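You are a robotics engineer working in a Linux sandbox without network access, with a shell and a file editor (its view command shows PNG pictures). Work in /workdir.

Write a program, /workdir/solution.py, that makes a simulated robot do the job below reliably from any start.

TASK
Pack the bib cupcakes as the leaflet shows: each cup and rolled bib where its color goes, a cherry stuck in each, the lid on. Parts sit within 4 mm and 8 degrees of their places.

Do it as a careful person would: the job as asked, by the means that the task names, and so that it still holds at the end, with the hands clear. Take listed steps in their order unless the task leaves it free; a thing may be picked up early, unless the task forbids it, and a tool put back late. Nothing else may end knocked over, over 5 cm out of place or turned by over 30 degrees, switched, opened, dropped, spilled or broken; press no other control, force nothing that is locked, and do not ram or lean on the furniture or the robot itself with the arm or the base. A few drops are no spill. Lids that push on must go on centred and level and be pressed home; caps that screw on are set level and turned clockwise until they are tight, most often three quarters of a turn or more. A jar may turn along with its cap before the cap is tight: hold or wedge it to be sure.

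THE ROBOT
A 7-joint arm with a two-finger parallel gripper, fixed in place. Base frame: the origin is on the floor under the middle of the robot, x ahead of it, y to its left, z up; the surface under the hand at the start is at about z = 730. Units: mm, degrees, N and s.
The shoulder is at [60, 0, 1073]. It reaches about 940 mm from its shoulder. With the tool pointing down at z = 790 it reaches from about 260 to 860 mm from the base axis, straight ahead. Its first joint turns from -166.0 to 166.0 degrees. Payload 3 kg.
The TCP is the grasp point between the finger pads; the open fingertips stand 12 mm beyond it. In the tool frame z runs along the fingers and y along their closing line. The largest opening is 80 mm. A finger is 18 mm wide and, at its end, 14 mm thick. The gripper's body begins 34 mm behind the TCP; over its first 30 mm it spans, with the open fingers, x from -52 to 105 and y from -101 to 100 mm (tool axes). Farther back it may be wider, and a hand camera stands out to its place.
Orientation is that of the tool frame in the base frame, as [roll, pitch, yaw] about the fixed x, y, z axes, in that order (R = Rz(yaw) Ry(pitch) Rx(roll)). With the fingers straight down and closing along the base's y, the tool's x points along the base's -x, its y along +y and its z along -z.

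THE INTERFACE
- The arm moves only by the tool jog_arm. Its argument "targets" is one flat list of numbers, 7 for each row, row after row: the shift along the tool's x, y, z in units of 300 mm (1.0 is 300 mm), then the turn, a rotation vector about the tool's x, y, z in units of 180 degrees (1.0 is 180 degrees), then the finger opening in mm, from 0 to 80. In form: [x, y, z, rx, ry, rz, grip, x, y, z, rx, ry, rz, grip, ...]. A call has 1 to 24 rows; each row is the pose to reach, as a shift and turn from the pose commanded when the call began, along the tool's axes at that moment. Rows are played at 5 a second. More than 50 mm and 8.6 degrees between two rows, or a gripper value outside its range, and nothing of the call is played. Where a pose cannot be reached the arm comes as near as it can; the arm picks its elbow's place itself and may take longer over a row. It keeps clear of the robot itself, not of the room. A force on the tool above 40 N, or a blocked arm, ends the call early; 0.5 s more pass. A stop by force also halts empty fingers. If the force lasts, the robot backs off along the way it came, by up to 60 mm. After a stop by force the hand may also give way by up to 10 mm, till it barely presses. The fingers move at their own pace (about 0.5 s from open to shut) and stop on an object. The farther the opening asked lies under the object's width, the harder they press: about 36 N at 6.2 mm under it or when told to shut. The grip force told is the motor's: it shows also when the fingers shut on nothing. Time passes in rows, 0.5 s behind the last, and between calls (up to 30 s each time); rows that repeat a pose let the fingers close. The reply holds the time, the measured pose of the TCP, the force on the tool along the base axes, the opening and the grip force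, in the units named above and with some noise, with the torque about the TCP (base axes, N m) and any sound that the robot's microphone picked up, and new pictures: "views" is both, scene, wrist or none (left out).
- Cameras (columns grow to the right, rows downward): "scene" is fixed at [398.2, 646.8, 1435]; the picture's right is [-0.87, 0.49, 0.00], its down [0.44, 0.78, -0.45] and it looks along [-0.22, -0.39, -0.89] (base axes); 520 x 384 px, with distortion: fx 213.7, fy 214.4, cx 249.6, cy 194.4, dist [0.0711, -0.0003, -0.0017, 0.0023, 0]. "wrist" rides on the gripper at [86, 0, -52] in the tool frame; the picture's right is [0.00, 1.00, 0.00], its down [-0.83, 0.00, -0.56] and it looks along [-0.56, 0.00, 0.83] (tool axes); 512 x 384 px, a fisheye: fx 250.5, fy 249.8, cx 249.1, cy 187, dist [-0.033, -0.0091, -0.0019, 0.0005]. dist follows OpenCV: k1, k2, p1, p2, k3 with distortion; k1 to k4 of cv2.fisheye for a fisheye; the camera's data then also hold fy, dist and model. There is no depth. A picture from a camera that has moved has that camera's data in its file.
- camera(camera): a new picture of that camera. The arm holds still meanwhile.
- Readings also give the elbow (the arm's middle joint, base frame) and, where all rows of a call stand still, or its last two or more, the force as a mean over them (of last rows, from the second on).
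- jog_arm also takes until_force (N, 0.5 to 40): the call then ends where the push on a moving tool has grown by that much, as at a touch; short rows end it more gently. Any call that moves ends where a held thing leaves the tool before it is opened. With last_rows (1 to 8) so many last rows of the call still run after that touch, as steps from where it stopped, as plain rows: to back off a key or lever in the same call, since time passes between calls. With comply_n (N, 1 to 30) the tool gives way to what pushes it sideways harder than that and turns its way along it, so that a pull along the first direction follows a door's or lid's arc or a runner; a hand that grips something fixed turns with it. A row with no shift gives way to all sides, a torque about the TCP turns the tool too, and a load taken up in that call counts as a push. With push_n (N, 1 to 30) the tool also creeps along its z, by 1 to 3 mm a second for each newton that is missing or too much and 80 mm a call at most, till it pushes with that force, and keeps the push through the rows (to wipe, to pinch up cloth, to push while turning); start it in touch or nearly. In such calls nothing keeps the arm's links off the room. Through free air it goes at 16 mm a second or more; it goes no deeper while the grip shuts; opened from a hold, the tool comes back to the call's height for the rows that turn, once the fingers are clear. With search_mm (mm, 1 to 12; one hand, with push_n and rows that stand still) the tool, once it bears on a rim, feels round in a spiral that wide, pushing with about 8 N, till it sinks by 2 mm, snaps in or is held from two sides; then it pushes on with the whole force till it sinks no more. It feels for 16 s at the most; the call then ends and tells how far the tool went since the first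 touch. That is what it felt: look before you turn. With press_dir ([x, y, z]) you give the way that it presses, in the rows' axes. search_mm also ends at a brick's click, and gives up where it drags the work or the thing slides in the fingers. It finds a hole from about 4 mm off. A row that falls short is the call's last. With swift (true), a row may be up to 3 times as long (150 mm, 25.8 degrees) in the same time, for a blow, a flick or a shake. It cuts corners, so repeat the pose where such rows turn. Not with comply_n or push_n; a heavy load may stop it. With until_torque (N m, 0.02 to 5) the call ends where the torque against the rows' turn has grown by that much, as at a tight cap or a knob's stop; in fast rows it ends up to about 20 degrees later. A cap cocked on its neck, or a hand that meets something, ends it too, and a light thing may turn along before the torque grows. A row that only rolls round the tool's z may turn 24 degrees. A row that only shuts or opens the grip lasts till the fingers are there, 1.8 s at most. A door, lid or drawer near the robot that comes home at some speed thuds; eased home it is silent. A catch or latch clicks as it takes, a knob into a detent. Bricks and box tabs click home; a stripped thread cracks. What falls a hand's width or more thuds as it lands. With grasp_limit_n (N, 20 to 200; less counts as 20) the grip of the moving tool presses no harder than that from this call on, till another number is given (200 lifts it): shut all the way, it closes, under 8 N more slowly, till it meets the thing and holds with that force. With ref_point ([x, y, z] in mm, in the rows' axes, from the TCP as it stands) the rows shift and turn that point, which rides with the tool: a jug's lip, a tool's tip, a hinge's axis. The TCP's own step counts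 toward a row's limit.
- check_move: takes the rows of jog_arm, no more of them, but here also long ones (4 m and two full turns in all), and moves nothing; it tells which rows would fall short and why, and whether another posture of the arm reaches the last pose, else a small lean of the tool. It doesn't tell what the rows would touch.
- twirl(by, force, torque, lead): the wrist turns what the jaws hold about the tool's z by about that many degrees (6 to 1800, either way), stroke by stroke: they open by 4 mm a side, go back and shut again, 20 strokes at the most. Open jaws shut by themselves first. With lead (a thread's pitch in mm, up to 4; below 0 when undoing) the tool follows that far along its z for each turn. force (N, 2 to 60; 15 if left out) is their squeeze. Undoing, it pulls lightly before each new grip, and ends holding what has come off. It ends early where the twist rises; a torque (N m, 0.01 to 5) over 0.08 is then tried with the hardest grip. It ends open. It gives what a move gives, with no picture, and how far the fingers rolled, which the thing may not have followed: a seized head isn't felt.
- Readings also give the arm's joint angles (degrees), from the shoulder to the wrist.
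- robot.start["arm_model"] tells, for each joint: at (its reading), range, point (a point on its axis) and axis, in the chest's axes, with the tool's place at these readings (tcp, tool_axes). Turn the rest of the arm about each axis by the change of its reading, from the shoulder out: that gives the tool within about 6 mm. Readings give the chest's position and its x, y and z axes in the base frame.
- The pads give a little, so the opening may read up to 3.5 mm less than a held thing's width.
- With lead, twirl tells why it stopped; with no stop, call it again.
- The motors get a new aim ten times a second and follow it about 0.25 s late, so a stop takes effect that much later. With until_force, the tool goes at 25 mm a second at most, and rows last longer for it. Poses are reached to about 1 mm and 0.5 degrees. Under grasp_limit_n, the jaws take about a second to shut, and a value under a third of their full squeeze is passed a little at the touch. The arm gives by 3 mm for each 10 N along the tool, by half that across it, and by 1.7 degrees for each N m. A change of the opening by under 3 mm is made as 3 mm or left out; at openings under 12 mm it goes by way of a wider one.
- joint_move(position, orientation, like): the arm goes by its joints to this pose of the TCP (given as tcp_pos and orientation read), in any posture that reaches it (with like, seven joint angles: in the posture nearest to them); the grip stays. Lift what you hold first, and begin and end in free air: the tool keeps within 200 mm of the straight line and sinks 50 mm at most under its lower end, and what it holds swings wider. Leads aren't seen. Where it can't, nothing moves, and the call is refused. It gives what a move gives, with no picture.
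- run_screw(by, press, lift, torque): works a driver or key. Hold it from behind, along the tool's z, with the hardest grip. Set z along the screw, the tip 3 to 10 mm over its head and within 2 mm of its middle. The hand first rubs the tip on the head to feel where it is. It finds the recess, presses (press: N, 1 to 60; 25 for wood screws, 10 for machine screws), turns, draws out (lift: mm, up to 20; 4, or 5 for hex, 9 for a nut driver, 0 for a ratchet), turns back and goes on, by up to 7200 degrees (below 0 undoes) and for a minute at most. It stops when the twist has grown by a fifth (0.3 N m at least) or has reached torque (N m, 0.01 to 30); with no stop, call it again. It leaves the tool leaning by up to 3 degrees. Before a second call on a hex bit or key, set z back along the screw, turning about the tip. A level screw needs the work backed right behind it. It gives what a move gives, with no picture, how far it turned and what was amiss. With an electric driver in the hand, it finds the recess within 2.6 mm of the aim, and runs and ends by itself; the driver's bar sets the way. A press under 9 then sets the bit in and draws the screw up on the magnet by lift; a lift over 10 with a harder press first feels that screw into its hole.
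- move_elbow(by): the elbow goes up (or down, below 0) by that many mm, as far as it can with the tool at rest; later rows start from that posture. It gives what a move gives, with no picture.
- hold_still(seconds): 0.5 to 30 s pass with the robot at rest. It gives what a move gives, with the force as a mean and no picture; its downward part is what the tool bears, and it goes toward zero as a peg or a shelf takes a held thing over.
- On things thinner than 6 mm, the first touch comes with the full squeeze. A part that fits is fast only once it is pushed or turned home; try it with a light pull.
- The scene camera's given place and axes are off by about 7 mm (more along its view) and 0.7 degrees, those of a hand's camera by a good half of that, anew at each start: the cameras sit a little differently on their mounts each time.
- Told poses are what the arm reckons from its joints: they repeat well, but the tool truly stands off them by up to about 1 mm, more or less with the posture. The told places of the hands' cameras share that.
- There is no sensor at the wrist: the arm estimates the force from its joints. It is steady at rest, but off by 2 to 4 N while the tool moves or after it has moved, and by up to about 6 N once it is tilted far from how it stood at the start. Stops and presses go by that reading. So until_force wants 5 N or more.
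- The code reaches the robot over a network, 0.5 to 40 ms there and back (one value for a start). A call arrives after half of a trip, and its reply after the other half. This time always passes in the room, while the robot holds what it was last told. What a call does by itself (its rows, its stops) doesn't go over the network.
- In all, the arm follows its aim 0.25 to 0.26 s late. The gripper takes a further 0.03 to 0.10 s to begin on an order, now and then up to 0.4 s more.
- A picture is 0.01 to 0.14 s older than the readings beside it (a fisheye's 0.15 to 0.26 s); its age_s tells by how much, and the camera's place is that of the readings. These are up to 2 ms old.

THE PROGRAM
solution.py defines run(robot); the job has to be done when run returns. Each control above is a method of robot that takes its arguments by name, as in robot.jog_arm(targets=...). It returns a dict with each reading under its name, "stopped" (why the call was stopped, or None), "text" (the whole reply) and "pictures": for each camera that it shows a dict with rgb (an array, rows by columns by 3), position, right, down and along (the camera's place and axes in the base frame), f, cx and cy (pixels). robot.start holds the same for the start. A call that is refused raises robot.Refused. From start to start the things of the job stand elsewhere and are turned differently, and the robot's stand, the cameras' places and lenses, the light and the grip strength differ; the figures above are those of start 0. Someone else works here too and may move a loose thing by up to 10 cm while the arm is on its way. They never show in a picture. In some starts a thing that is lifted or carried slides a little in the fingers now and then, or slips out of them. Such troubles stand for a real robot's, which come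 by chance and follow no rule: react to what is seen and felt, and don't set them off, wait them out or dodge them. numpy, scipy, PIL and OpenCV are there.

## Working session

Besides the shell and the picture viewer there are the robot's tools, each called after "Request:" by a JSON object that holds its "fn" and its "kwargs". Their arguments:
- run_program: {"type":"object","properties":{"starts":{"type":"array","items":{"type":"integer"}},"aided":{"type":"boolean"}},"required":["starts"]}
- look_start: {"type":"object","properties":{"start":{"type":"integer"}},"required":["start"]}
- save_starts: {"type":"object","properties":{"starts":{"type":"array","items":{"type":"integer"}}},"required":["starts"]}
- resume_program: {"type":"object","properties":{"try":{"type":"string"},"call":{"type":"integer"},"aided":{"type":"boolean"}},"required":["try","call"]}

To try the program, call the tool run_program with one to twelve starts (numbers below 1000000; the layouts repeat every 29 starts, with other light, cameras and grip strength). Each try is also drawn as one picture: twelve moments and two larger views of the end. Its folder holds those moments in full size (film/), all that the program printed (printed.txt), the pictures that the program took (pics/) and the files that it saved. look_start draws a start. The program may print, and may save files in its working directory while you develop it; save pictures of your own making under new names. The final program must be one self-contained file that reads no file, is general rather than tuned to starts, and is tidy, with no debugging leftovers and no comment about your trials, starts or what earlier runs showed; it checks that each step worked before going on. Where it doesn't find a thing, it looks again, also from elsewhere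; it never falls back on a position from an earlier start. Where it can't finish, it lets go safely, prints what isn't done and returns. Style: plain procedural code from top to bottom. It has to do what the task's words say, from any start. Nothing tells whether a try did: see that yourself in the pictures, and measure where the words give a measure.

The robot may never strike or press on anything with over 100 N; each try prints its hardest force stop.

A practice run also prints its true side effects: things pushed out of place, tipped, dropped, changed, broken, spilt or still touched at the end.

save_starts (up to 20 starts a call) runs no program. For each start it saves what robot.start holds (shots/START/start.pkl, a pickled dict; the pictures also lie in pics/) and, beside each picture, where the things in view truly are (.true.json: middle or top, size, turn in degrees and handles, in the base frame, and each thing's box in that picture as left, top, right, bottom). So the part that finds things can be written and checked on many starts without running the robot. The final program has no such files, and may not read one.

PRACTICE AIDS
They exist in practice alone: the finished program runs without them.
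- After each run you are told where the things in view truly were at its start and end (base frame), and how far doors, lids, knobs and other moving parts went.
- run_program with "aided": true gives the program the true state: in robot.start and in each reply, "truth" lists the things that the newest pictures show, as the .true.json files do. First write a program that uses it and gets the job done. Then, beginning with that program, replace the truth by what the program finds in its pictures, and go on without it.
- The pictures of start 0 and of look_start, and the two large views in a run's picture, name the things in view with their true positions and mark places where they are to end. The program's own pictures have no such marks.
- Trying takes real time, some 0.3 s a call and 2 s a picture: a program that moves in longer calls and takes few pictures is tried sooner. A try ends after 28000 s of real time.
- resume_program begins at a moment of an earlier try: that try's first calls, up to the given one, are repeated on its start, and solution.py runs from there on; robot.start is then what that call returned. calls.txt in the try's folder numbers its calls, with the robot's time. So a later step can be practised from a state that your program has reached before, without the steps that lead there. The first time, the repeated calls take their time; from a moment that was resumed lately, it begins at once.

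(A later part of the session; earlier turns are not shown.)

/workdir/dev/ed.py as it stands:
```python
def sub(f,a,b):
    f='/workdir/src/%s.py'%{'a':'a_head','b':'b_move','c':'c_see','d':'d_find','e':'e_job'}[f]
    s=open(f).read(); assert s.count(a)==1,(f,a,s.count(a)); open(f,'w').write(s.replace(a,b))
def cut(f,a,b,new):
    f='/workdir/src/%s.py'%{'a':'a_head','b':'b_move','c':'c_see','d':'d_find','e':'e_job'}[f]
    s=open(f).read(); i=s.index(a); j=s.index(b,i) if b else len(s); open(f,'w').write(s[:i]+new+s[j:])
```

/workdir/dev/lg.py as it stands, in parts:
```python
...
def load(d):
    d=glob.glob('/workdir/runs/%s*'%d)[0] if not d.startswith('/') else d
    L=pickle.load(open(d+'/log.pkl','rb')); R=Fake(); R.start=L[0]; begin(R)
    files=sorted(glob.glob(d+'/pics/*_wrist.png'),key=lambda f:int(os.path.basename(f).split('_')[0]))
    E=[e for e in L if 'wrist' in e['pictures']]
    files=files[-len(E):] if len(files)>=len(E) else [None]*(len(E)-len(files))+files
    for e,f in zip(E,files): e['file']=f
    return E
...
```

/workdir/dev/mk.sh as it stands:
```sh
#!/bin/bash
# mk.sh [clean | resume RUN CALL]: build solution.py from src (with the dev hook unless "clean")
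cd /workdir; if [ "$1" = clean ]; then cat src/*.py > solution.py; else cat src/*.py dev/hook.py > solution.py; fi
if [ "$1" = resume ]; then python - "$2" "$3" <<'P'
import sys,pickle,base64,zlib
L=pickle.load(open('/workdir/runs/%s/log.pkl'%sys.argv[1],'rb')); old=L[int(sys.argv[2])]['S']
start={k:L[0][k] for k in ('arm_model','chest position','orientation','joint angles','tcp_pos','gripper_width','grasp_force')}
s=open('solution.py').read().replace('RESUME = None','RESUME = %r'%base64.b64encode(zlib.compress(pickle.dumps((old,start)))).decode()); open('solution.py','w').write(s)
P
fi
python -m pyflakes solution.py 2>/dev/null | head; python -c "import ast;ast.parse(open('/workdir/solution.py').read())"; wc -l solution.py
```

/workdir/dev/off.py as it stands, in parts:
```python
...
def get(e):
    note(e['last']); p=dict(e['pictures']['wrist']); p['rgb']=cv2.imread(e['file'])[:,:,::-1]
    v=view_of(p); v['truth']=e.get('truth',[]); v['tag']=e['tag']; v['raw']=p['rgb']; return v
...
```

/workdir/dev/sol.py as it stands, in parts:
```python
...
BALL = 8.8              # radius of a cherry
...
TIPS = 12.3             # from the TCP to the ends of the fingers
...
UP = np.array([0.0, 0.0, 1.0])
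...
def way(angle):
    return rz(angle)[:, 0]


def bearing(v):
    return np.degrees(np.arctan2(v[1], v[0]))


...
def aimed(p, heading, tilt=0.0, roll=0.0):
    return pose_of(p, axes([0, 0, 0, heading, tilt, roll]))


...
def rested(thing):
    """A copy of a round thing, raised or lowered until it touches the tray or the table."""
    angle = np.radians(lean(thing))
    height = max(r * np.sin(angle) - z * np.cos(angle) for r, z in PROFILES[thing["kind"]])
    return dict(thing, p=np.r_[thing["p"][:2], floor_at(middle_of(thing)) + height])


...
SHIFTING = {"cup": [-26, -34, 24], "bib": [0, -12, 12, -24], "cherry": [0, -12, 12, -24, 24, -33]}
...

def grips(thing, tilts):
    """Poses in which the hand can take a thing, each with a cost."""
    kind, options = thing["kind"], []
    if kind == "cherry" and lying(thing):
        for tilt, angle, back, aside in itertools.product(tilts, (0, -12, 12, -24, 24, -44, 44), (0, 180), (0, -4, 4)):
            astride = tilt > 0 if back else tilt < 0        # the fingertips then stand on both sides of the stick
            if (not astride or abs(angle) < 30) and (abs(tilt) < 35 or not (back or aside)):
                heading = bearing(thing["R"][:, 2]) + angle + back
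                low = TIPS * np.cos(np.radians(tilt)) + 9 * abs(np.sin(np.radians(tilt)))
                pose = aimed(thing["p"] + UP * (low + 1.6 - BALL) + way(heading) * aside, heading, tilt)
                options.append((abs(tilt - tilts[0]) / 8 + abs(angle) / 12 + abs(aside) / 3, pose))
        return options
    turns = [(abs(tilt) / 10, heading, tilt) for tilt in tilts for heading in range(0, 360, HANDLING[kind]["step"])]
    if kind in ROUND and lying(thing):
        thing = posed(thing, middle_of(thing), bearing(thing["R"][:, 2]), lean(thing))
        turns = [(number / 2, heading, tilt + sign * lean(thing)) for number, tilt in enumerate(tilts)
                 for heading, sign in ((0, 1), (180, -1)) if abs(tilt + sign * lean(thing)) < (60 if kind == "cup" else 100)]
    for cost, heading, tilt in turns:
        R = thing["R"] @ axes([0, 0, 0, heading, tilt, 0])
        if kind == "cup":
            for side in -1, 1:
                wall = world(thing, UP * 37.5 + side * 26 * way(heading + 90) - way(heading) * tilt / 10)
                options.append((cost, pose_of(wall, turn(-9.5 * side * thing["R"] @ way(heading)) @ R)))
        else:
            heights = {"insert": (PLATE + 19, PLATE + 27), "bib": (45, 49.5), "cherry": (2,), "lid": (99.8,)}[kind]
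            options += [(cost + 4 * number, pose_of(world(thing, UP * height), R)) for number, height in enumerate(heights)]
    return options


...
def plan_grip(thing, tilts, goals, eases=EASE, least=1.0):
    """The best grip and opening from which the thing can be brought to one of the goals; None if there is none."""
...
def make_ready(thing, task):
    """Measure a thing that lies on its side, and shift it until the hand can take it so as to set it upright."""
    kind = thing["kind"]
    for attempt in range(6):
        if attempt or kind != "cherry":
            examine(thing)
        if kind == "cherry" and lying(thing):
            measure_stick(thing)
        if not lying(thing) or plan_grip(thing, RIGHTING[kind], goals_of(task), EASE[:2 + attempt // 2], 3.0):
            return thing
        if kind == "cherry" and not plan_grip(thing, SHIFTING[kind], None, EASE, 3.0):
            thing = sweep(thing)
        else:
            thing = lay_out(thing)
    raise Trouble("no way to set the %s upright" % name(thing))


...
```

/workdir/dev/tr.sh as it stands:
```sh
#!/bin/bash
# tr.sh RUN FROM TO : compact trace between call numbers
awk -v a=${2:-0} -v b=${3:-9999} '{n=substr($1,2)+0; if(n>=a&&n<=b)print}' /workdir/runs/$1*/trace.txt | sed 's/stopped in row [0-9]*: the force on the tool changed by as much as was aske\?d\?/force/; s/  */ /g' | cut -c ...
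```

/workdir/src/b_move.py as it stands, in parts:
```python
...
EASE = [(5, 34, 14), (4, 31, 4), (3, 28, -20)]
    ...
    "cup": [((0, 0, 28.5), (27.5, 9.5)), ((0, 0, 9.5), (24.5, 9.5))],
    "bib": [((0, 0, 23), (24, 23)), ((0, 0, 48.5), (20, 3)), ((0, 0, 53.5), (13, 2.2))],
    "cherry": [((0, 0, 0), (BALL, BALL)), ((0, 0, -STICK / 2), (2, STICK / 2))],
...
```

Request:
{"fn": "resume_program", "kwargs": {"try": "runs/026_start137", "call": 351, "aided": true}}

```text
start 137: the program ran to its end; ended at 1174 s after 223 calls; force stops 0; side effects: none; picture: runs/027_start137/film.png
truly, at the start (base frame, mm): cupcake box middle [368.0, 540.0, 748.0], turned 114.0 degrees; card insert middle [19.0, 727.0, 757.0], turned 48.0 degrees; clear lid middle [209.0, 805.0, 783.0], turned -38.0 degrees; baking cup middle [401.0, 306.0, 754.0], turned -45.0 degrees; rolled bib middle [593.0, 380.0, 763.0], turned -45.0 degrees; baking cup middle [518.0, 189.0, 754.0], turned -45.0 degrees; rolled bib middle [467.0, 373.0, 763.0], turned 25.0 degrees; felt cherry pick middle [654.0, 289.0, 741.0], turned 107.0 degrees; baking cup middle [526.0, 314.0, 754.0], turned -45.0 degrees; rolled bib middle [460.0, 247.0, 763.0], turned 95.0 degrees; felt cherry pick middle [655.0, 439.0, 741.0], turned -49.0 degrees; baking cup middle [534.0, 439.0, 754.0], turned -45.0 degrees; rolled bib middle [578.0, 234.0, 763.0], turned -16.0 degrees; felt cherry pick middle [652.0, 363.0, 741.0], turned -139.0 degrees; bib tray middle [555.0, 343.0, 739.0], turned -45.0 degrees
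truly, at the end (base frame, mm): cupcake box middle [368.0, 538.0, 748.0], turned 114.0 degrees; card insert middle [368.0, 539.0, 758.0], turned 114.0 degrees; clear lid middle [209.0, 805.0, 783.0], turned -38.0 degrees; baking cup middle [348.0, 485.0, 753.0], turned -51.0 degrees; rolled bib middle [348.0, 484.0, 765.0], turned -51.0 degrees; felt cherry pick middle [316.0, 507.0, 760.0], turned 2.0 degrees; baking cup middle [314.0, 560.0, 753.0], turned -40.0 degrees; rolled bib middle [314.0, 560.0, 765.0], turned 33.0 degrees; baking cup middle [422.0, 519.0, 753.0], turned -81.0 degrees; rolled bib middle [421.0, 520.0, 765.0], turned 103.0 degrees; felt cherry pick middle [387.0, 594.0, 791.0], turned -129.0 degrees; baking cup middle [387.0, 594.0, 753.0], turned 13.0 degrees; rolled bib middle [386.0, 594.0, 765.0], turned -20.0 degrees; lid tray middle [151.0, 731.0, 736.0], turned -38.0 degrees
Trouble: the cherry is not where it was.
Trouble: no way to take the cherry.
Trouble: no way to take the cherry.
Trouble: no way to take the cherry.
Trouble: no way to take the cherry.
Trouble: no way to take the cherry.
Trouble: no way to take the cherry.
Trouble: no way to take the cherry.
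Trouble: no way to take the cherry.
Trouble: no way to take the cherry.
Trouble: no way to take the cherry.
Trouble: no way to take the cherry.
Not done: the cherry at (-40.5, 40.5) in the box.
Not done: the cherry at (40.5, 40.5) in the box.
Not done: the lid at (0, 0) in the box.
```

```bash
cd /workdir/dev; ./tr.sh 027_start137 0 62 170 | grep -v 'fit box' | cut -c1-150; python lg.py 027 3 1 1 3 5 6 7 8 9 2>&1 | tail -3
```

```text
c2 p0 read_tray: elbow [ 32. 7. 3. 127. -1. 46. 4.] t 767.4 moved [-0.3 0.3 0.1]
c5 p2 : tray [('cherry*', 0.49)]
c7 p2 find_fallen: elbow [ 50. 4. 7. 129. -0. 47. -45.] t 775.5 moved [-0.1 0.1 0. ]
c14 p6 find_fallen: examine cherry [348.8 486.2 798.8] err [ 0.1 1.9 -0.6] dir -175 lean 84.0/80 {'score': 0.89, 'mark': 0.82}
c19 p8 : stick err [-1.7 0.4 -1.4] dir -178 lean 80.0/80
c19 p8 : plan None 0.1s
c19 p8 : plan None 0.4s
c24 p8 : swept to [334.2 439.1 798.8]
c28 p10 examine: TROUBLE the cherry is not where it was
c33 p12 : tray [('cherry*', 0.44)]
c35 p12 find_fallen: elbow [ 44. 4. 12. 129. -1. 47. -45.] t 837.7 moved [ 0.1 0.5 -0.4]
c42 p16 find_fallen: examine cherry [311.7 494.4 766.9] err [ -4.3 -12.6 -5.8] dir 88 lean 0.0/78 {'score': 0.86, 'mark': 0.46}
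c42 p16 take: plan None 0.3s
c42 p16 take: TROUBLE no way to take the cherry
c45 p16 read_tray: elbow [ 32. 7. 3. 127. -0. 46. 4.] t 857.0 moved [-0.2 -0.1 0.3]
c48 p18 : tray [('cherry*', 0.51)]
c50 p18 find_fallen: elbow [ 48. 4. 8. 129. -1. 47. -45.] t 865.1 moved [ 0.4 -0.1 0. ]
c57 p22 find_fallen: examine cherry [311.4 493.9 765.1] err [ -4.6 -13.1 -7.6] dir 88 lean 0.0/78 {'score': 0.86, 'mark': 0.48}
c57 p22 take: plan None 0.3s
c57 p22 take: TROUBLE no way to take the cherry
c60 p22 recover/find_box: elbow [ 51. 3. 10. 124. -1. 52. 6.] t 883.9 moved [0. 0.1 0.1]
```

View /workdir/dev/a.png

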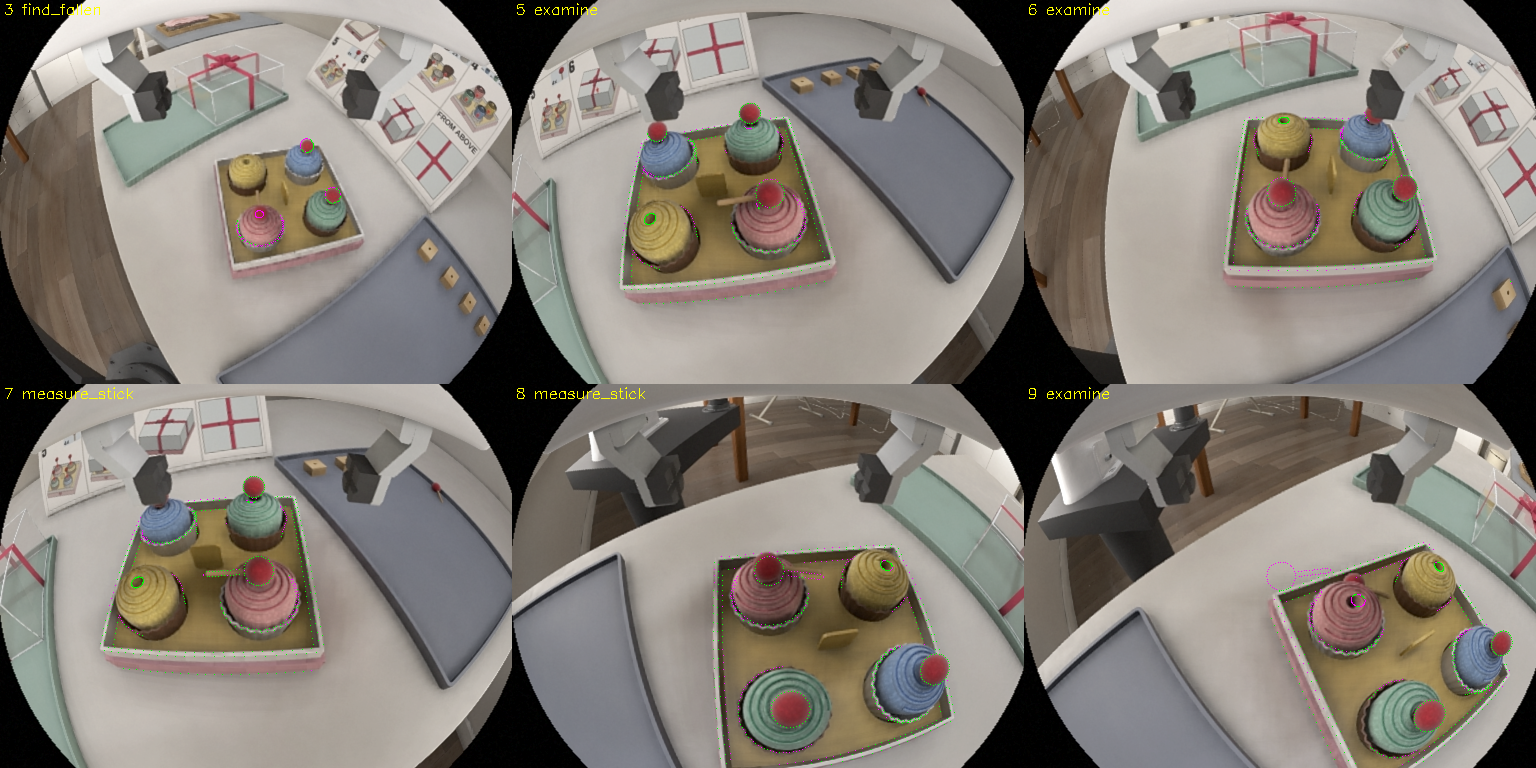

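```bash
cd /workdir/dev; python - <<'E'
from ed import *
sub('e','''        for tilt, angle, back, aside in itertools.product(tilts, (0, -12, 12, -24, 24, -44, 44), (0, 180), (0, -4, 4)):
            astride = tilt > 0 if back else tilt < 0        # the fingertips then stand on both sides of the stick
            if (not astride or abs(angle) < 30) and (abs(tilt) < 35 or not (back or aside)):
                heading = bearing(thing["R"][:, 2]) + angle + back
                low = TIPS * np.cos(np.radians(tilt)) + 9 * abs(np.sin(np.radians(tilt)))
                pose = aimed(thing["p"] + UP * (low + 1.6 - BALL) + way(heading) * aside, heading, tilt)
                options.append((abs(tilt - tilts[0]) / 8 + abs(angle) / 12 + abs(aside) / 3, pose))
''','''        for tilt, angle, back, aside, rise in itertools.product(tilts, (0, -12, 12, -24, 24, -44, 44), (0, 180), (0, -4, 4),
                                                                (1.6, 3.5, 5.5) if perched(thing) else (1.6,)):
            astride = tilt > 0 if back else tilt < 0        # the fingertips then stand on both sides of the stick
            if (not astride or abs(angle) < 30) and (abs(tilt) < 35 or not (back or aside)) and (abs(tilt) < 15 or rise < 4):
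                heading = bearing(thing["R"][:, 2]) + angle + back
                low = TIPS * np.cos(np.radians(tilt)) + 9 * abs(np.sin(np.radians(tilt)))
                pose = aimed(thing["p"] + UP * (low + rise - BALL) + way(heading) * aside, heading, tilt)
                options.append((abs(tilt - tilts[0]) / 8 + abs(angle) / 12 + abs(aside) / 3 + rise / 2, pose))
''')
sub('e','''def grips(thing''','''def perched(thing):
    """Whether a round thing rests on something else than the tray or the table."""
    return thing["p"][2] > rested(thing)["p"][2] + 6


def grips(thing''')
sub('e','''if kind == "cherry" and not plan_grip(thing, SHIFTING[kind], None, EASE, 3.0):''','''if kind == "cherry" and not perched(thing) and not plan_grip(thing, SHIFTING[kind], None, EASE, 3.0):''')
sub('b' if False else 'a','''    "bib": [((0, 0, 23), (24, 23)), ((0, 0, 48.5), (20, 3)), ((0, 0, 53.5), (13, 2.2))],''','''    "bib": [((0, 0, 23), (24, 23)), ((0, 0, 48.5), (20, 3)), ((0, 0, 53), (13, 1.5)), ((0, 0, 55), (6, 0.7))],''') if False else None
sub('b','''((0, 0, 48.5), (20, 3)), ((0, 0, 53.5), (13, 2.2))],''','''((0, 0, 48.5), (20, 3)), ((0, 0, 53), (13, 1.5)), ((0, 0, 54), (6, 1.7))],''')
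E
./mk.sh resume 026_start137 351
```

```text
1755 solution.py
```

Request:
{"fn": "resume_program", "kwargs": {"try": "runs/026_start137", "call": 351, "aided": true}}

```text
start 137: the program ran to its end; ended at 1041 s after 125 calls; force stops 0; side effects: none; picture: runs/028_start137/film.png
truly, at the start (base frame, mm): cupcake box middle [368.0, 540.0, 748.0], turned 114.0 degrees; card insert middle [19.0, 727.0, 757.0], turned 48.0 degrees; clear lid middle [209.0, 805.0, 783.0], turned -38.0 degrees; baking cup middle [401.0, 306.0, 754.0], turned -45.0 degrees; rolled bib middle [593.0, 380.0, 763.0], turned -45.0 degrees; baking cup middle [518.0, 189.0, 754.0], turned -45.0 degrees; rolled bib middle [467.0, 373.0, 763.0], turned 25.0 degrees; felt cherry pick middle [654.0, 289.0, 741.0], turned 107.0 degrees; baking cup middle [526.0, 314.0, 754.0], turned -45.0 degrees; rolled bib middle [460.0, 247.0, 763.0], turned 95.0 degrees; felt cherry pick middle [655.0, 439.0, 741.0], turned -49.0 degrees; baking cup middle [534.0, 439.0, 754.0], turned -45.0 degrees; rolled bib middle [578.0, 234.0, 763.0], turned -16.0 degrees; felt cherry pick middle [652.0, 363.0, 741.0], turned -139.0 degrees; bib tray middle [555.0, 343.0, 739.0], turned -45.0 degrees
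truly, at the end (base frame, mm): cupcake box middle [367.0, 538.0, 748.0], turned 114.0 degrees; card insert middle [367.0, 538.0, 758.0], turned 114.0 degrees; clear lid middle [367.0, 537.0, 800.0], turned -66.0 degrees; baking cup middle [347.0, 485.0, 753.0], turned -51.0 degrees; rolled bib middle [346.0, 486.0, 765.0], turned -51.0 degrees; felt cherry pick middle [346.0, 485.0, 791.0], turned 18.0 degrees; baking cup middle [314.0, 560.0, 753.0], turned -40.0 degrees; rolled bib middle [314.0, 560.0, 765.0], turned 33.0 degrees; felt cherry pick middle [314.0, 559.0, 791.0], turned -14.0 degrees; baking cup middle [421.0, 518.0, 753.0], turned -81.0 degrees; rolled bib middle [421.0, 519.0, 765.0], turned 102.0 degrees; felt cherry pick middle [387.0, 594.0, 791.0], turned -129.0 degrees; baking cup middle [387.0, 593.0, 753.0], turned 12.0 degrees; rolled bib middle [386.0, 594.0, 765.0], turned -20.0 degrees; felt cherry pick middle [422.0, 519.0, 791.0], turned -161.0 degrees; bib tray middle [555.0, 342.0, 739.0], turned -45.0 degrees
The box is packed.
```

```bash
cd /workdir/dev; ./mk.sh
```

```text
1755 solution.py
```

Request:
{"fn": "run_program", "kwargs": {"starts": [174,175,177,178,181,183], "aided": true}}

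```text
start 174: the program ran to its end; ended at 1020 s after 462 calls; force stops 0; side effects: none; picture: runs/029_start174/film.png
truly, at the start (base frame, mm): cupcake box middle [387.0, 505.0, 748.0], turned 91.0 degrees; card insert middle [129.0, 689.0, 759.0], turned -44.0 degrees; clear lid middle [262.0, 828.0, 783.0], turned -44.0 degrees; baking cup middle [472.0, 306.0, 754.0], turned -45.0 degrees; rolled bib middle [663.0, 380.0, 763.0], turned -45.0 degrees; felt cherry pick middle [661.0, 499.0, 757.0], turned -45.0 degrees; baking cup middle [596.0, 185.0, 754.0], turned 56.0 degrees; rolled bib middle [564.0, 380.0, 763.0], turned 27.0 degrees; felt cherry pick middle [750.0, 338.0, 741.0], turned -16.0 degrees; baking cup middle [597.0, 314.0, 754.0], turned -45.0 degrees; rolled bib middle [530.0, 247.0, 763.0], turned 95.0 degrees; felt cherry pick middle [743.0, 418.0, 757.0], turned -45.0 degrees; baking cup middle [605.0, 439.0, 754.0], turned -45.0 degrees; rolled bib middle [681.0, 251.0, 763.0], turned -177.0 degrees; felt cherry pick middle [710.0, 325.0, 741.0], turned -103.0 degrees
truly, at the end (base frame, mm): cupcake box middle [387.0, 505.0, 748.0], turned 91.0 degrees; card insert middle [387.0, 506.0, 758.0], turned -89.0 degrees; clear lid middle [262.0, 828.0, 783.0], turned -44.0 degrees; baking cup middle [426.0, 547.0, 753.0], turned -13.0 degrees; rolled bib middle [347.0, 463.0, 765.0], turned -45.0 degrees; baking cup middle [428.0, 466.0, 753.0], turned 178.0 degrees; rolled bib middle [346.0, 545.0, 765.0], turned 30.0 degrees; baking cup middle [346.0, 546.0, 753.0], turned -45.0 degrees; rolled bib middle [428.0, 466.0, 765.0], turned 101.0 degrees; felt cherry pick middle [426.0, 547.0, 791.0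], turned -66.0 degrees; baking cup middle [348.0, 464.0, 753.0], turned -48.0 degrees; rolled bib middle [427.0, 548.0, 765.0], turned -172.0 degrees; felt cherry pick middle [346.0, 464.0, 791.0], turned 129.0 degrees; lid tray middle [197.0, 761.0, 736.0], turned -44.0 degrees
Trouble: the cherry cannot be freed.
Trouble: the cherry cannot be freed.
Trouble: the cherry is not where it was.
Trouble: the cherry cannot be freed.
Trouble: the cherry cannot be freed.
Trouble: the cherry is not where it was.
Trouble: no cherry was found.
Trouble: no cherry was found.
Trouble: no cherry was found.
Trouble: the cherry is not where it was.
Trouble: the cherry cannot be freed.
Trouble: the cherry cannot be freed.
Trouble: no cherry was found.
Trouble: no cherry was found.
Trouble: no cherry was found.
Not done: the cherry at (40.5, 40.5) in the box.
Not done: the lid at (0, 0) in the box.

start 175: the program ran to its end; ended at 920 s after 408 calls; force stops 0; side effects: none; picture: runs/029_start175/film.png
truly, at the start (base frame, mm): cupcake box middle [446.0, 438.0, 748.0], turned 128.0 degrees; card insert middle [110.0, 611.0, 757.0], turned 58.0 degrees; clear lid middle [334.0, 689.0, 783.0], turned -47.0 degrees; baking cup middle [496.0, 207.0, 754.0], turned -47.0 degrees; rolled bib middle [689.0, 276.0, 763.0], turned -47.0 degrees; felt cherry pick middle [690.0, 395.0, 757.0], turned -47.0 degrees; baking cup middle [610.0, 87.0, 754.0], turned -47.0 degrees; rolled bib middle [557.0, 282.0, 763.0], turned 9.0 degrees; baking cup middle [619.0, 228.0, 754.0], turned 7.0 degrees; rolled bib middle [550.0, 132.0, 763.0], turned 57.0 degrees; felt cherry pick middle [813.0, 238.0, 744.0], turned -114.0 degrees; baking cup middle [632.0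, 336.0, 754.0], turned -47.0 degrees; rolled bib middle [683.0, 168.0, 763.0], turned -102.0 degrees; felt cherry pick middle [755.0, 187.0, 744.0], turned -121.0 degrees; bib tray middle [651.0, 240.0, 739.0], turned -47.0 degrees; lid tray middle [265.0, 625.0, 736.0], turned -47.0 degrees
truly, at the end (base frame, mm): cupcake box middle [446.0, 437.0, 748.0], turned 128.0 degrees; card insert middle [447.0, 438.0, 758.0], turned -52.0 degrees; clear lid middle [446.0, 437.0, 800.0], turned -52.0 degrees; baking cup middle [453.0, 495.0, 753.0], turned -68.0 degrees; rolled bib middle [439.0, 382.0, 765.0], turned -52.0 degrees; felt cherry pick middle [503.0, 430.0, 791.0], turned -56.0 degrees; baking cup middle [504.0, 431.0, 753.0], turned -41.0 degrees; rolled bib middle [389.0, 445.0, 765.0], turned 1.0 degrees; felt cherry pick middle [388.0, 446.0, 791.0], turned -172.0 degrees; baking cup middle [389.0, 445.0, 753.0], turned 18.0 degrees; rolled bib middle [503.0, 431.0, 765.0], turned 49.0 degrees; felt cherry pick middle [439.0, 382.0, 791.0], turned 44.0 degrees; baking cup middle [440.0, 382.0, 753.0], turned 41.0 degrees; rolled bib middle [453.0, 495.0, 765.0], turned -109.0 degrees; felt cherry pick middle [454.0, 495.0, 791.0], turned -91.0 degrees; lid tray middle [265.0, 625.0, 736.0], turned -47.0 degrees
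Trouble: no way to set the cherry down.
Trouble: no way to set the cherry down.
The box is packed.

start 177: the program ran to its end; ended at 761 s after 393 calls; force stops 0; side effects: none; picture: runs/029_start177/film.png
truly, at the start (base frame, mm): cupcake box middle [332.0, 527.0, 748.0], turned 40.0 degrees; card insert middle [88.0, 643.0, 759.0], turned -50.0 degrees; clear lid middle [237.0, 766.0, 783.0], turned -50.0 degrees; baking cup middle [401.0, 306.0, 754.0], turned -45.0 degrees; rolled bib middle [596.0, 361.0, 763.0], turned 45.0 degrees; felt cherry pick middle [590.0, 500.0, 757.0], turned -45.0 degrees; baking cup middle [571.0, 233.0, 754.0], turned -120.0 degrees; rolled bib middle [467.0, 373.0, 763.0], turned 25.0 degrees; felt cherry pick middle [631.0, 458.0, 757.0], turned -45.0 degrees; baking cup middle [526.0, 314.0, 754.0], turned -45.0 degrees; rolled bib middle [460.0, 247.0, 763.0], turned 95.0 degrees; felt cherry pick middle [672.0, 418.0, 757.0], turned -45.0 degrees; baking cup middle [522.0, 445.0, 754.0], turned -14.0 degrees; rolled bib middle [638.0, 279.0, 763.0], turned -62.0 degrees; felt cherry pick middle [662.0, 341.0, 741.0], turned 123.0 degrees; bib tray middle [555.0, 343.0, 739.0], turned -45.0 degrees
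truly, at the end (base frame, mm): cupcake box middle [332.0, 526.0, 748.0], turned 40.0 degrees; card insert middle [333.0, 527.0, 758.0], turned -140.0 degrees; clear lid middle [237.0, 766.0, 783.0], turned -50.0 degrees; baking cup middle [275.0, 532.0, 753.0], turned -95.0 degrees; rolled bib middle [274.0, 531.0, 765.0], turned 38.0 degrees; baking cup middle [327.0, 470.0, 753.0], turned -52.0 degrees; rolled bib middle [337.0, 585.0, 765.0], turned 20.0 degrees; felt cherry pick middle [389.0, 814.0, 736.0], turned -179.0 degrees; baking cup middle [338.0, 584.0, 753.0], turned -50.0 degrees; rolled bib middle [326.0, 469.0, 765.0], turned 91.0 degrees; baking cup middle [391.0, 522.0, 753.0], turned -13.0 degrees; rolled bib middle [390.0, 521.0, 765.0], turned -75.0 degrees; felt cherry pick middle [662.0, 340.0, 741.0], turned 123.0 degrees; lid tray middle [164.0, 706.0, 736.0], turned -50.0 degrees
Trouble: the arm stopped: stopped in row 8: the held thing left the tool; the commanded pose is now the measured one.
Trouble: no way to take the cherry.
Trouble: no way to take the cherry.
Trouble: no way to take the cherry.
Trouble: no way to take the cherry.
Trouble: no way to take the cherry.
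Trouble: no way to take the cherry.
Trouble: no way to take the cherry.
Trouble: no way to take the cherry.
Trouble: no way to take the cherry.
Trouble: no way to take the cherry.
Trouble: no way to take the cherry.
Not done: the cherry at (-40.5, -40.5) in the box.
Not done: the cherry at (40.5, -40.5) in the box.
Not done: the cherry at (-40.5, 40.5) in the box.
Not done: the cherry at (40.5, 40.5) in the box.
Not done: the lid at (0, 0) in the box.

start 178: the program ran to its end; ended at 941 s after 421 calls; force stops 0; side effects: none; picture: runs/029_start178/film.png
truly, at the start (base frame, mm): cupcake box middle [344.0, 576.0, 748.0], turned -106.0 degrees; card insert middle [95.0, 718.0, 759.0], turned -52.0 degrees; clear lid middle [248.0, 837.0, 783.0], turned -52.0 degrees; baking cup middle [444.0, 323.0, 754.0], turned -45.0 degrees; rolled bib middle [623.0, 385.0, 763.0], turned -105.0 degrees; felt cherry pick middle [663.0, 443.0, 741.0], turned 43.0 degrees; baking cup middle [580.0, 212.0, 754.0], turned -144.0 degrees; rolled bib middle [530.0, 393.0, 763.0], turned -48.0 degrees; felt cherry pick middle [664.0, 337.0, 741.0], turned 114.0 degrees; baking cup middle [569.0, 331.0, 754.0], turned -45.0 degrees; rolled bib middle [503.0, 264.0, 763.0], turned 95.0 degrees; felt cherry pick middle [745.0, 361.0, 741.0], turned 39.0 degrees; baking cup middle [577.0, 456.0, 754.0], turned -45.0 degrees; rolled bib middle [628.0, 272.0, 763.0], turned 165.0 degrees; felt cherry pick middle [725.0, 325.0, 741.0], turned 124.0 degrees; lid tray middle [173.0, 779.0, 736.0], turned -52.0 degrees
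truly, at the end (base frame, mm): cupcake box middle [344.0, 576.0, 748.0], turned -105.0 degrees; card insert middle [344.0, 576.0, 758.0], turned -105.0 degrees; clear lid middle [344.0, 576.0, 800.0], turned -105.0 degrees; baking cup middle [294.0, 547.0, 753.0], turned -62.0 degrees; rolled bib middle [394.0, 604.0, 765.0], turned -101.0 degrees; felt cherry pick middle [293.0, 547.0, 791.0], turned -130.0 degrees; baking cup middle [315.0, 626.0, 753.0], turned -114.0 degrees; rolled bib middle [373.0, 526.0, 765.0], turned -41.0 degrees; felt cherry pick middle [315.0, 625.0, 791.0], turned -89.0 degrees; baking cup middle [374.0, 525.0, 753.0], turned 67.0 degrees; rolled bib middle [314.0, 626.0, 765.0], turned 96.0 degrees; felt cherry pick middle [394.0, 604.0, 791.0], turned -112.0 degrees; baking cup middle [395.0, 605.0, 753.0], turned -29.0 degrees; rolled bib middle [294.0, 546.0, 765.0], turned 165.0 degrees; felt cherry pick middle [373.0, 527.0, 791.0], turned 137.0 degrees; lid tray middle [173.0, 779.0, 736.0], turned -52.0 degrees
Trouble: the grip on the pink bib failed.
The box is packed.

start 181: the program ran to its end; ended at 826 s after 372 calls; force stops 1, the hardest at 40 N; side effects: none; picture: runs/029_start181/film.png
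truly, at the start (base frame, mm): cupcake box middle [596.0, 178.0, 748.0], turned -99.0 degrees; card insert middle [509.0, 467.0, 759.0], turned -90.0 degrees; clear lid middle [702.0, 467.0, 783.0], turned -90.0 degrees; baking cup middle [500.0, -17.0, 754.0], turned -90.0 degrees; rolled bib middle [670.0, -206.0, 763.0], turned -94.0 degrees; felt cherry pick middle [669.0, -84.0, 741.0], turned 122.0 degrees; baking cup middle [500.0, -183.0, 754.0], turned -90.0 degrees; rolled bib middle [577.0, -3.0, 763.0], turned -82.0 degrees; felt cherry pick middle [712.0, -85.0, 741.0], turned 133.0 degrees; baking cup middle [594.0, -100.0, 754.0], turned -90.0 degrees; rolled bib middle [490.0, -92.0, 763.0], turned -166.0 degrees; felt cherry pick middle [671.0, -10.0, 741.0], turned -75.0 degrees; baking cup middle [726.0, 2.0, 754.0], turned 87.0 degrees; rolled bib middle [704.0, -137.0, 763.0], turned 81.0 degrees; felt cherry pick middle [726.0, -206.0, 741.0], turned 65.0 degrees; bib tray middle [635.0, -100.0, 739.0], turned -90.0 degrees
truly, at the end (base frame, mm): cupcake box middle [596.0, 177.0, 748.0], turned -98.0 degrees; card insert middle [596.0, 177.0, 758.0], turned -98.0 degrees; clear lid middle [596.0, 177.0, 800.0], turned -98.0 degrees; baking cup middle [642.0, 211.0, 753.0], turned -22.0 degrees; rolled bib middle [643.0, 210.0, 765.0], turned -87.0 degrees; felt cherry pick middle [642.0, 210.0, 791.0], turned -159.0 degrees; baking cup middle [631.0, 131.0, 753.0], turned 66.0 degrees; rolled bib middle [630.0, 130.0, 765.0], turned -90.0 degrees; felt cherry pick middle [551.0, 143.0, 791.0], turned 151.0 degrees; baking cup middle [562.0, 223.0, 753.0], turned -82.0 degrees; rolled bib middle [562.0, 222.0, 765.0], turned -162.0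 degrees; felt cherry pick middle [562.0, 223.0, 791.0], turned 156.0 degrees; baking cup middle [551.0, 142.0, 753.0], turned 96.0 degrees; rolled bib middle [550.0, 142.0, 765.0], turned 88.0 degrees; felt cherry pick middle [629.0, 130.0, 791.0], turned 139.0 degrees; bib tray middle [635.0, -100.0, 739.0], turned -90.0 degrees
The box is packed.

start 183: the program ran to its end; ended at 660 s after 316 calls; force stops 0; side effects: none; picture: runs/029_start183/film.png
truly, at the start (base frame, mm): cupcake box middle [402.0, 569.0, 748.0], turned 67.0 degrees; card insert middle [130.0, 644.0, 757.0], turned 128.0 degrees; clear lid middle [286.0, 803.0, 783.0], turned -44.0 degrees; baking cup middle [675.0, 271.0, 754.0], turned -4.0 degrees; rolled bib middle [663.0, 380.0, 763.0], turned -45.0 degrees; felt cherry pick middle [661.0, 500.0, 757.0], turned -45.0 degrees; baking cup middle [589.0, 189.0, 754.0], turned -45.0 degrees; rolled bib middle [538.0, 373.0, 763.0], turned 25.0 degrees; felt cherry pick middle [457.0, 331.0, 741.0], turned 133.0 degrees; baking cup middle [597.0, 314.0, 754.0], turned -45.0 degrees; rolled bib middle [530.0, 247.0, 763.0], turned 95.0 degrees; felt cherry pick middle [743.0, 418.0, 757.0], turned -45.0 degrees; baking cup middle [605.0, 439.0, 754.0], turned -45.0 degrees; rolled bib middle [745.0, 320.0, 763.0], turned 118.0 degrees; felt cherry pick middle [784.0, 376.0, 757.0], turned -45.0 degrees; lid tray middle [221.0, 735.0, 736.0], turned -44.0 degrees
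truly, at the end (base frame, mm): cupcake box middle [403.0, 568.0, 748.0], turned 66.0 degrees; card insert middle [403.0, 568.0, 758.0], turned 66.0 degrees; clear lid middle [402.0, 567.0, 800.0], turned -24.0 degrees; baking cup middle [455.0, 590.0, 753.0], turned -28.0 degrees; rolled bib middle [348.0, 547.0, 765.0], turned -52.0 degrees; felt cherry pick middle [348.0, 546.0, 791.0], turned -39.0 degrees; baking cup middle [423.0, 515.0, 753.0], turned 51.0 degrees; rolled bib middle [381.0, 621.0, 765.0], turned 32.0 degrees; felt cherry pick middle [381.0, 622.0, 791.0], turned -156.0 degrees; baking cup middle [382.0, 622.0, 753.0], turned -26.0 degrees; rolled bib middle [422.0, 514.0, 765.0], turned 90.0 degrees; felt cherry pick middle [455.0, 588.0, 791.0], turned -37.0 degrees; baking cup middle [349.0, 546.0, 753.0], turned -73.0 degrees; rolled bib middle [455.0, 589.0, 765.0], turned 123.0 degrees; felt cherry pick middle [422.0, 513.0, 791.0], turned -39.0 degrees; lid tray middle [221.0, 735.0, 736.0], turned -44.0 degrees
The box is packed.
```

```bash
cd /workdir/dev; cat > ev.sh <<'E'
#!/bin/bash
# ev.sh RUN FROM TO: the notable events of a trace
./tr.sh $1 ${2:-0} ${3:-9999} ${4:-140} | grep -v 'fit box\|find_flat\|: elbow\|calibrate\|confirm: fit\|bring: fit\|STOP force\|survey'
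E
chmod +x ev.sh; ./ev.sh 029_start174 165 400 | grep -v 'check_near: fit\| load \|seated\|confirm: examine' | head -50; echo; ./ev.sh 029_start181 | grep -B5 -A6 'STOP'
```

```text
c172 p44 : tray [('yellow bib', 0.94)]
c179 p45 : took yellow bib pose [564. 381. 864. 29. -0. -0.] w 45.0 j [ 34. 30. 3. 109. -2. 41. 10.]
c192 p49 : tray [('cherry', 0.89), ('cherry', 0.91), ('cherry*', 0.35), ('cherry*', 0.36)]
c199 p50 : took cherry pose [662. 500. 857. 105. -0. 0.] w 15.8 j [ 34. 60. 10. 56. -10. 64. -62.]
c215 p56 : tray [('cherry', 0.9), ('cherry*', 0.43), ('cherry*', 0.36)]
c222 p57 : took cherry pose [743. 419. 857. 105. 15. -0.] w 15.8 j [ 25. 63. 6. 53. 10. 61. -82.]
c238 p63 : tray [('cherry*', 0.52), ('cherry*', 0.45)]
c243 p65 : stick err [-2. 0.2 -8.4] dir 9 lean 55.3/97
c243 p65 : plan None 0.1s
c243 p65 : plan None 0.3s
c243 p65 sweep: TROUBLE the cherry cannot be freed
c250 p67 : tray [('cherry*', 0.37), ('cherry*', 0.56)]
c254 p69 : stick err [ 3.5 -4. -3.9] dir -29 lean 78.0/97
c254 p69 : plan None 0.1s
c254 p69 : plan None 0.3s
c254 p69 sweep: TROUBLE the cherry cannot be freed
c259 p71 : tray [('cherry*', 0.4), ('cherry*', 0.52)]
c261 p72 measure_stick: TROUBLE the cherry is not where it was
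c274 p77 : tray [('cherry*', 0.36), ('cherry*', 0.56)]
c279 p79 : stick err [0.5 0.6 0.1] dir -18 lean 95.7/96
c279 p79 : plan None 0.4s
c292 p83 lay_out: took cherry pose [684. 240. 837. -48. -24. 0.] w 16.1 j [ 28. 45. -15. 87. 36. 65. 44.]
c301 p85 : examine cherry [540.4 309.7 742.6] err [ 0.5 1.1 -0.6] dir 33 lean 80.0/78 {'score': 0.95, 'share': 0.94, 'mark': 0.96}
c306 p87 : stick err [ 0.2 -0. 0.1] dir 32 lean 78.0/78
c313 p88 : took cherry pose [540. 308. 836. 51. -39. -0.] w 16.4 j [ 42. 45. -7. 86. -5. 87. -14.]
c331 p94 : tray [('cherry*', 0.42)]
c336 p96 : stick err [-16.6 -17.8 -3.9] dir 171 lean 78.0/97
c336 p96 : plan None 0.1s
c336 p96 : plan None 0.4s
c336 p96 sweep: TROUBLE the cherry cannot be freed
c341 p98 : tray [('cherry*', 0.34)]
c346 p100 : stick err [ 0.5 1.7 -1.6] dir 4 lean 88.3/97
c346 p100 : plan None 0.1s
c346 p100 : plan None 0.4s
c346 p100 sweep: TROUBLE the cherry cannot be freed
c352 p102 : tray [('cherry*', 0.41)]
c354 p103 measure_stick: TROUBLE the cherry is not where it was
c367 p108 : tray [('cherry*', 0.48)]
c371 p110 find_fallen: TROUBLE no cherry was found
c375 p112 : tray [('cherry*', 0.46)]
c379 p114 find_fallen: TROUBLE no cherry was found
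c383 p116 : tray [('cherry*', 0.46)]
c387 p118 find_fallen: TROUBLE no cherry was found
c399 p123 : tray [('cherry*', 0.47)]

c30 p11 bring: seated pose [596.8 177.8 772.4 81.6 -0. -0. ] dz 0.1 j [ 8. 34. 10. 122. -13. 26. -54.]
c37 p13 : tray [('green bib', 0.93), ('blue bib', 0.79), ('pink bib', 0.79), ('yellow bib', 0.75), ('brown cup', 0.86), ('brown cup', 0.52),
c39 p14 take/check_near: fit brown cup 0.90 err [ 0.1 -0.8 0. ] lean 0.0/0
c44 p14 : took brown cup pose [ 586. -125. 857. -16. 0. 10.] w 2.9 j [-13. 19. -2. 129. 19. 33. -14.]
c46 p15 bring: load [ 0.1 18.7 41.5] [0.0, 0.18, -0.98] w 2.9 err [ 0.5 -0.3 0.3] lean 1.1/0 0.98 0.98 1
c48 p15 bring/lower: STOP stopped in row 23: the force on the tool passed its limit at 40 N (the [558.8 197.2 772.5] F [-0.5 -0.5 2.1] w 2.9
c48 p15 bring: seated pose [558.8 197.2 772.5 -8.5 -0.2 10.6] dz 1.1 j [ 10. 30. 11. 131. 16. 15. 13.]
c55 p17 : tray [('green bib', 0.96), ('blue bib', 0.76), ('pink bib', 0.78), ('yellow bib', 0.79), ('brown cup', 0.69), ('white cup', 0.59),
c57 p18 take/check_near: fit white cup 0.79 err [ 0. -0. 0.] lean 0.0/0
c62 p18 : took white cup pose [733. 27. 858. -16. 0. -9.] w 2.9 j [ 9. 38. -6. 95. -7. 50. 25.]
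c64 p19 bring: load [ 0.1 -18.8 41.8] [-0.0, -0.18, -0.98] w 2.9 err [ 0.4 -0.4 -0.4] lean 0.8/1 0.79 0.79 1
c66 p19 bring: seated pose [555.1 168.9 772.3 -8.1 0.4 -10.7] dz 0.6 j [ 24. 30. -4. 127. -16. 29. 43.]
```

```bash
cd /workdir/dev; ./ev.sh 029_start177 165 230 | head -24; echo; ./ev.sh 029_start175 | grep -B4 -A3 TROUBLE | head -30; echo;  ./ev.sh 029_start178 | grep -B3 -A3 TROUBLE; grep -c JAM ../runs/029*/trace.txt
```

```text
c169 p41 : took yellow bib pose [469. 375. 864. 30. 0. -0.] w 45.6 j [ 50. 20. -8. 126. 4. 34. 9.]
c171 p42 bring: load [-0.2 -0.9 44.1] [-0.0, 0.02, -1.0] w 45.6 err [1.5 0.7 0. ] lean 0.8/0 0.78 0.78 1
c173 p42 bring: seated pose [337.5 585.6 785.4 24.9 0.3 1. ] dz 4.2 j [ 67. 41. -3. 104. 4. 34. 37.]
c182 p45 : tray [('cherry', 0.89), ('cherry', 0.91), ('cherry', 0.91), ('cherry*', 0.36)]
c184 p46 take/check_near: fit cherry 0.86 err [ 0.5 1.2 -0.2] lean 0.0/3
c189 p46 : took cherry pose [632. 461. 857. 105. 0. 0.] w 16.2 j [ 43. 48. -6. 79. 5. 54. -69.]
c190 p47 : load [0.7 0.2 1.6] [0.0, -0.04, -1.0] w 16.2 err [-0.8 1. 1. ] lean 2.5/3 0.96 0.96 1
c191 p47 bring: STOP stopped in row 8: the held thing left the tool; the commanded pose is [445.8 465.3 856.4] F [ 0.1 -1.2 0.4] w 0.0
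c191 p47 bring: TROUBLE the arm stopped: stopped in row 8: the held thing left the tool; the commanded pose is now the measured one
c198 p49 : tray [('cherry', 0.89), ('cherry', 0.91), ('cherry*', 0.43)]
c206 p53 find_fallen: examine cherry [671.2 591.7 790.6] err [81.2 92.7 20.9] lean 0.0/3 {'score': 0.56, 'mark': 0.0}
c206 p53 take: plan None 0.2s
c206 p53 take: TROUBLE no way to take the cherry
c212 p55 : tray [('cherry', 0.89), ('cherry', 0.91), ('cherry*', 0.4)]
c220 p59 find_fallen: examine cherry [667.5 583.7 795.2] err [77.5 84.7 25.5] lean 0.0/3 {'score': 0.57, 'mark': 0.0}
c220 p59 take: plan None 0.2s
c220 p59 take: TROUBLE no way to take the cherry

c225 p60 : stick err [-0.3 1. 0.1] dir -1 lean 91.6/92
c227 p61 take/check_near: fit cherry 1.00 err [0.8 0.5 0.1] dir -1 lean 91.6/92
c232 p61 : took cherry pose [744. 194. 836. 149. -39. 0.] w 16.2 j [ 27. 41. -11. 100. -61. 26. -75.]
c233 p62 : load [-4.9 -0.3 5.8] [-0.8, -0.03, -0.6] w 16.2 err [-0.2 -0.3 -0.8] dir -1 lean 92.1/94 0.92 0.92 1
c233 p62 bring: TROUBLE no way to set the cherry down
c235 p62 bring: TROUBLE no way to set the cherry down
c246 p64 : tray [('cherry*', 0.41), ('cherry*', 0.4), ('cherry*', 0.42)]
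c252 p66 : stick err [-0.5 0.9 0.4] dir -0 lean 92.7/92
c254 p67 take/check_near: fit cherry 0.99 err [-0.2 0.3 0.4] dir 0 lean 92.7/92

c140 p36 bring: seated pose [294.6 547.6 785.2 30. -0.2 -0.4] dz 2.9 j [ 66. 35. 1. 116. -1. 30. 38.]
c147 p38 : tray [('pink bib', 0.84), ('yellow bib', 0.95)]
c149 p39 take/check_near: fit pink bib 0.89 err [ 1. 0.8 -0.8] lean 0.0/0
c154 p39 take: TROUBLE the grip on the pink bib failed
c157 p40 : tray [('pink bib', 0.88), ('yellow bib', 0.88)]
c159 p41 take/check_near: fit pink bib 0.92 err [ 1.2 0.1 -0.8] lean 0.0/0
c164 p41 : took pink bib pose [576. 453. 864. 27. 0. -0.] w 46.4 j [47. 38. -7. 95. 6. 47. 11.]
../runs/029_start174/trace.txt:0
../runs/029_start175/trace.txt:0
../runs/029_start177/trace.txt:0
../runs/029_start178/trace.txt:0
../runs/029_start181/trace.txt:0
../runs/029_start183/trace.txt:0
```

```bash
cd /workdir/dev; python - <<'E'
from lg import *
L=pickle.load(open('/workdir/runs/029_start181/log.pkl','rb'))
for e in L[46:52]:
    print(e['n'],e['call'],e['kw'],e.get('tcp_pos'),e.get('wrist_force'),e.get('time_s'),e.get('gripper_width'),e['text'], e.get('stopped'))
E
python lg.py 029_start181 2 1.3 1 15 16
```

```text
46 camera {'camera': 'wrist'} None None None None [] None
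47 jog_arm {} [559.8, 196.7, 813.3] [0.7, 0.9, 0.3] 101.5 2.9 [] None
48 jog_arm {'until_force': 6} [558.8, 197.2, 772.5] [-0.5, -0.5, 2.1] 106.5 2.9 [] stopped in row 23: the force on the tool passed its limit at 40 N (the readings are from after the stop); the commanded pose is now the measured one
49 jog_arm {} [558.9, 197.2, 772.5] [-0.6, -0.4, 2.0] 107.8 12.8 [] None
50 jog_arm {} [559.1, 197.2, 787.8] [0.3, -1.3, 1.8] 109.4 12.8 [] None
51 jog_arm {} [559.1, 197.3, 823.7] [0.7, -0.7, 1.0] 110.3 12.8 [] None
```

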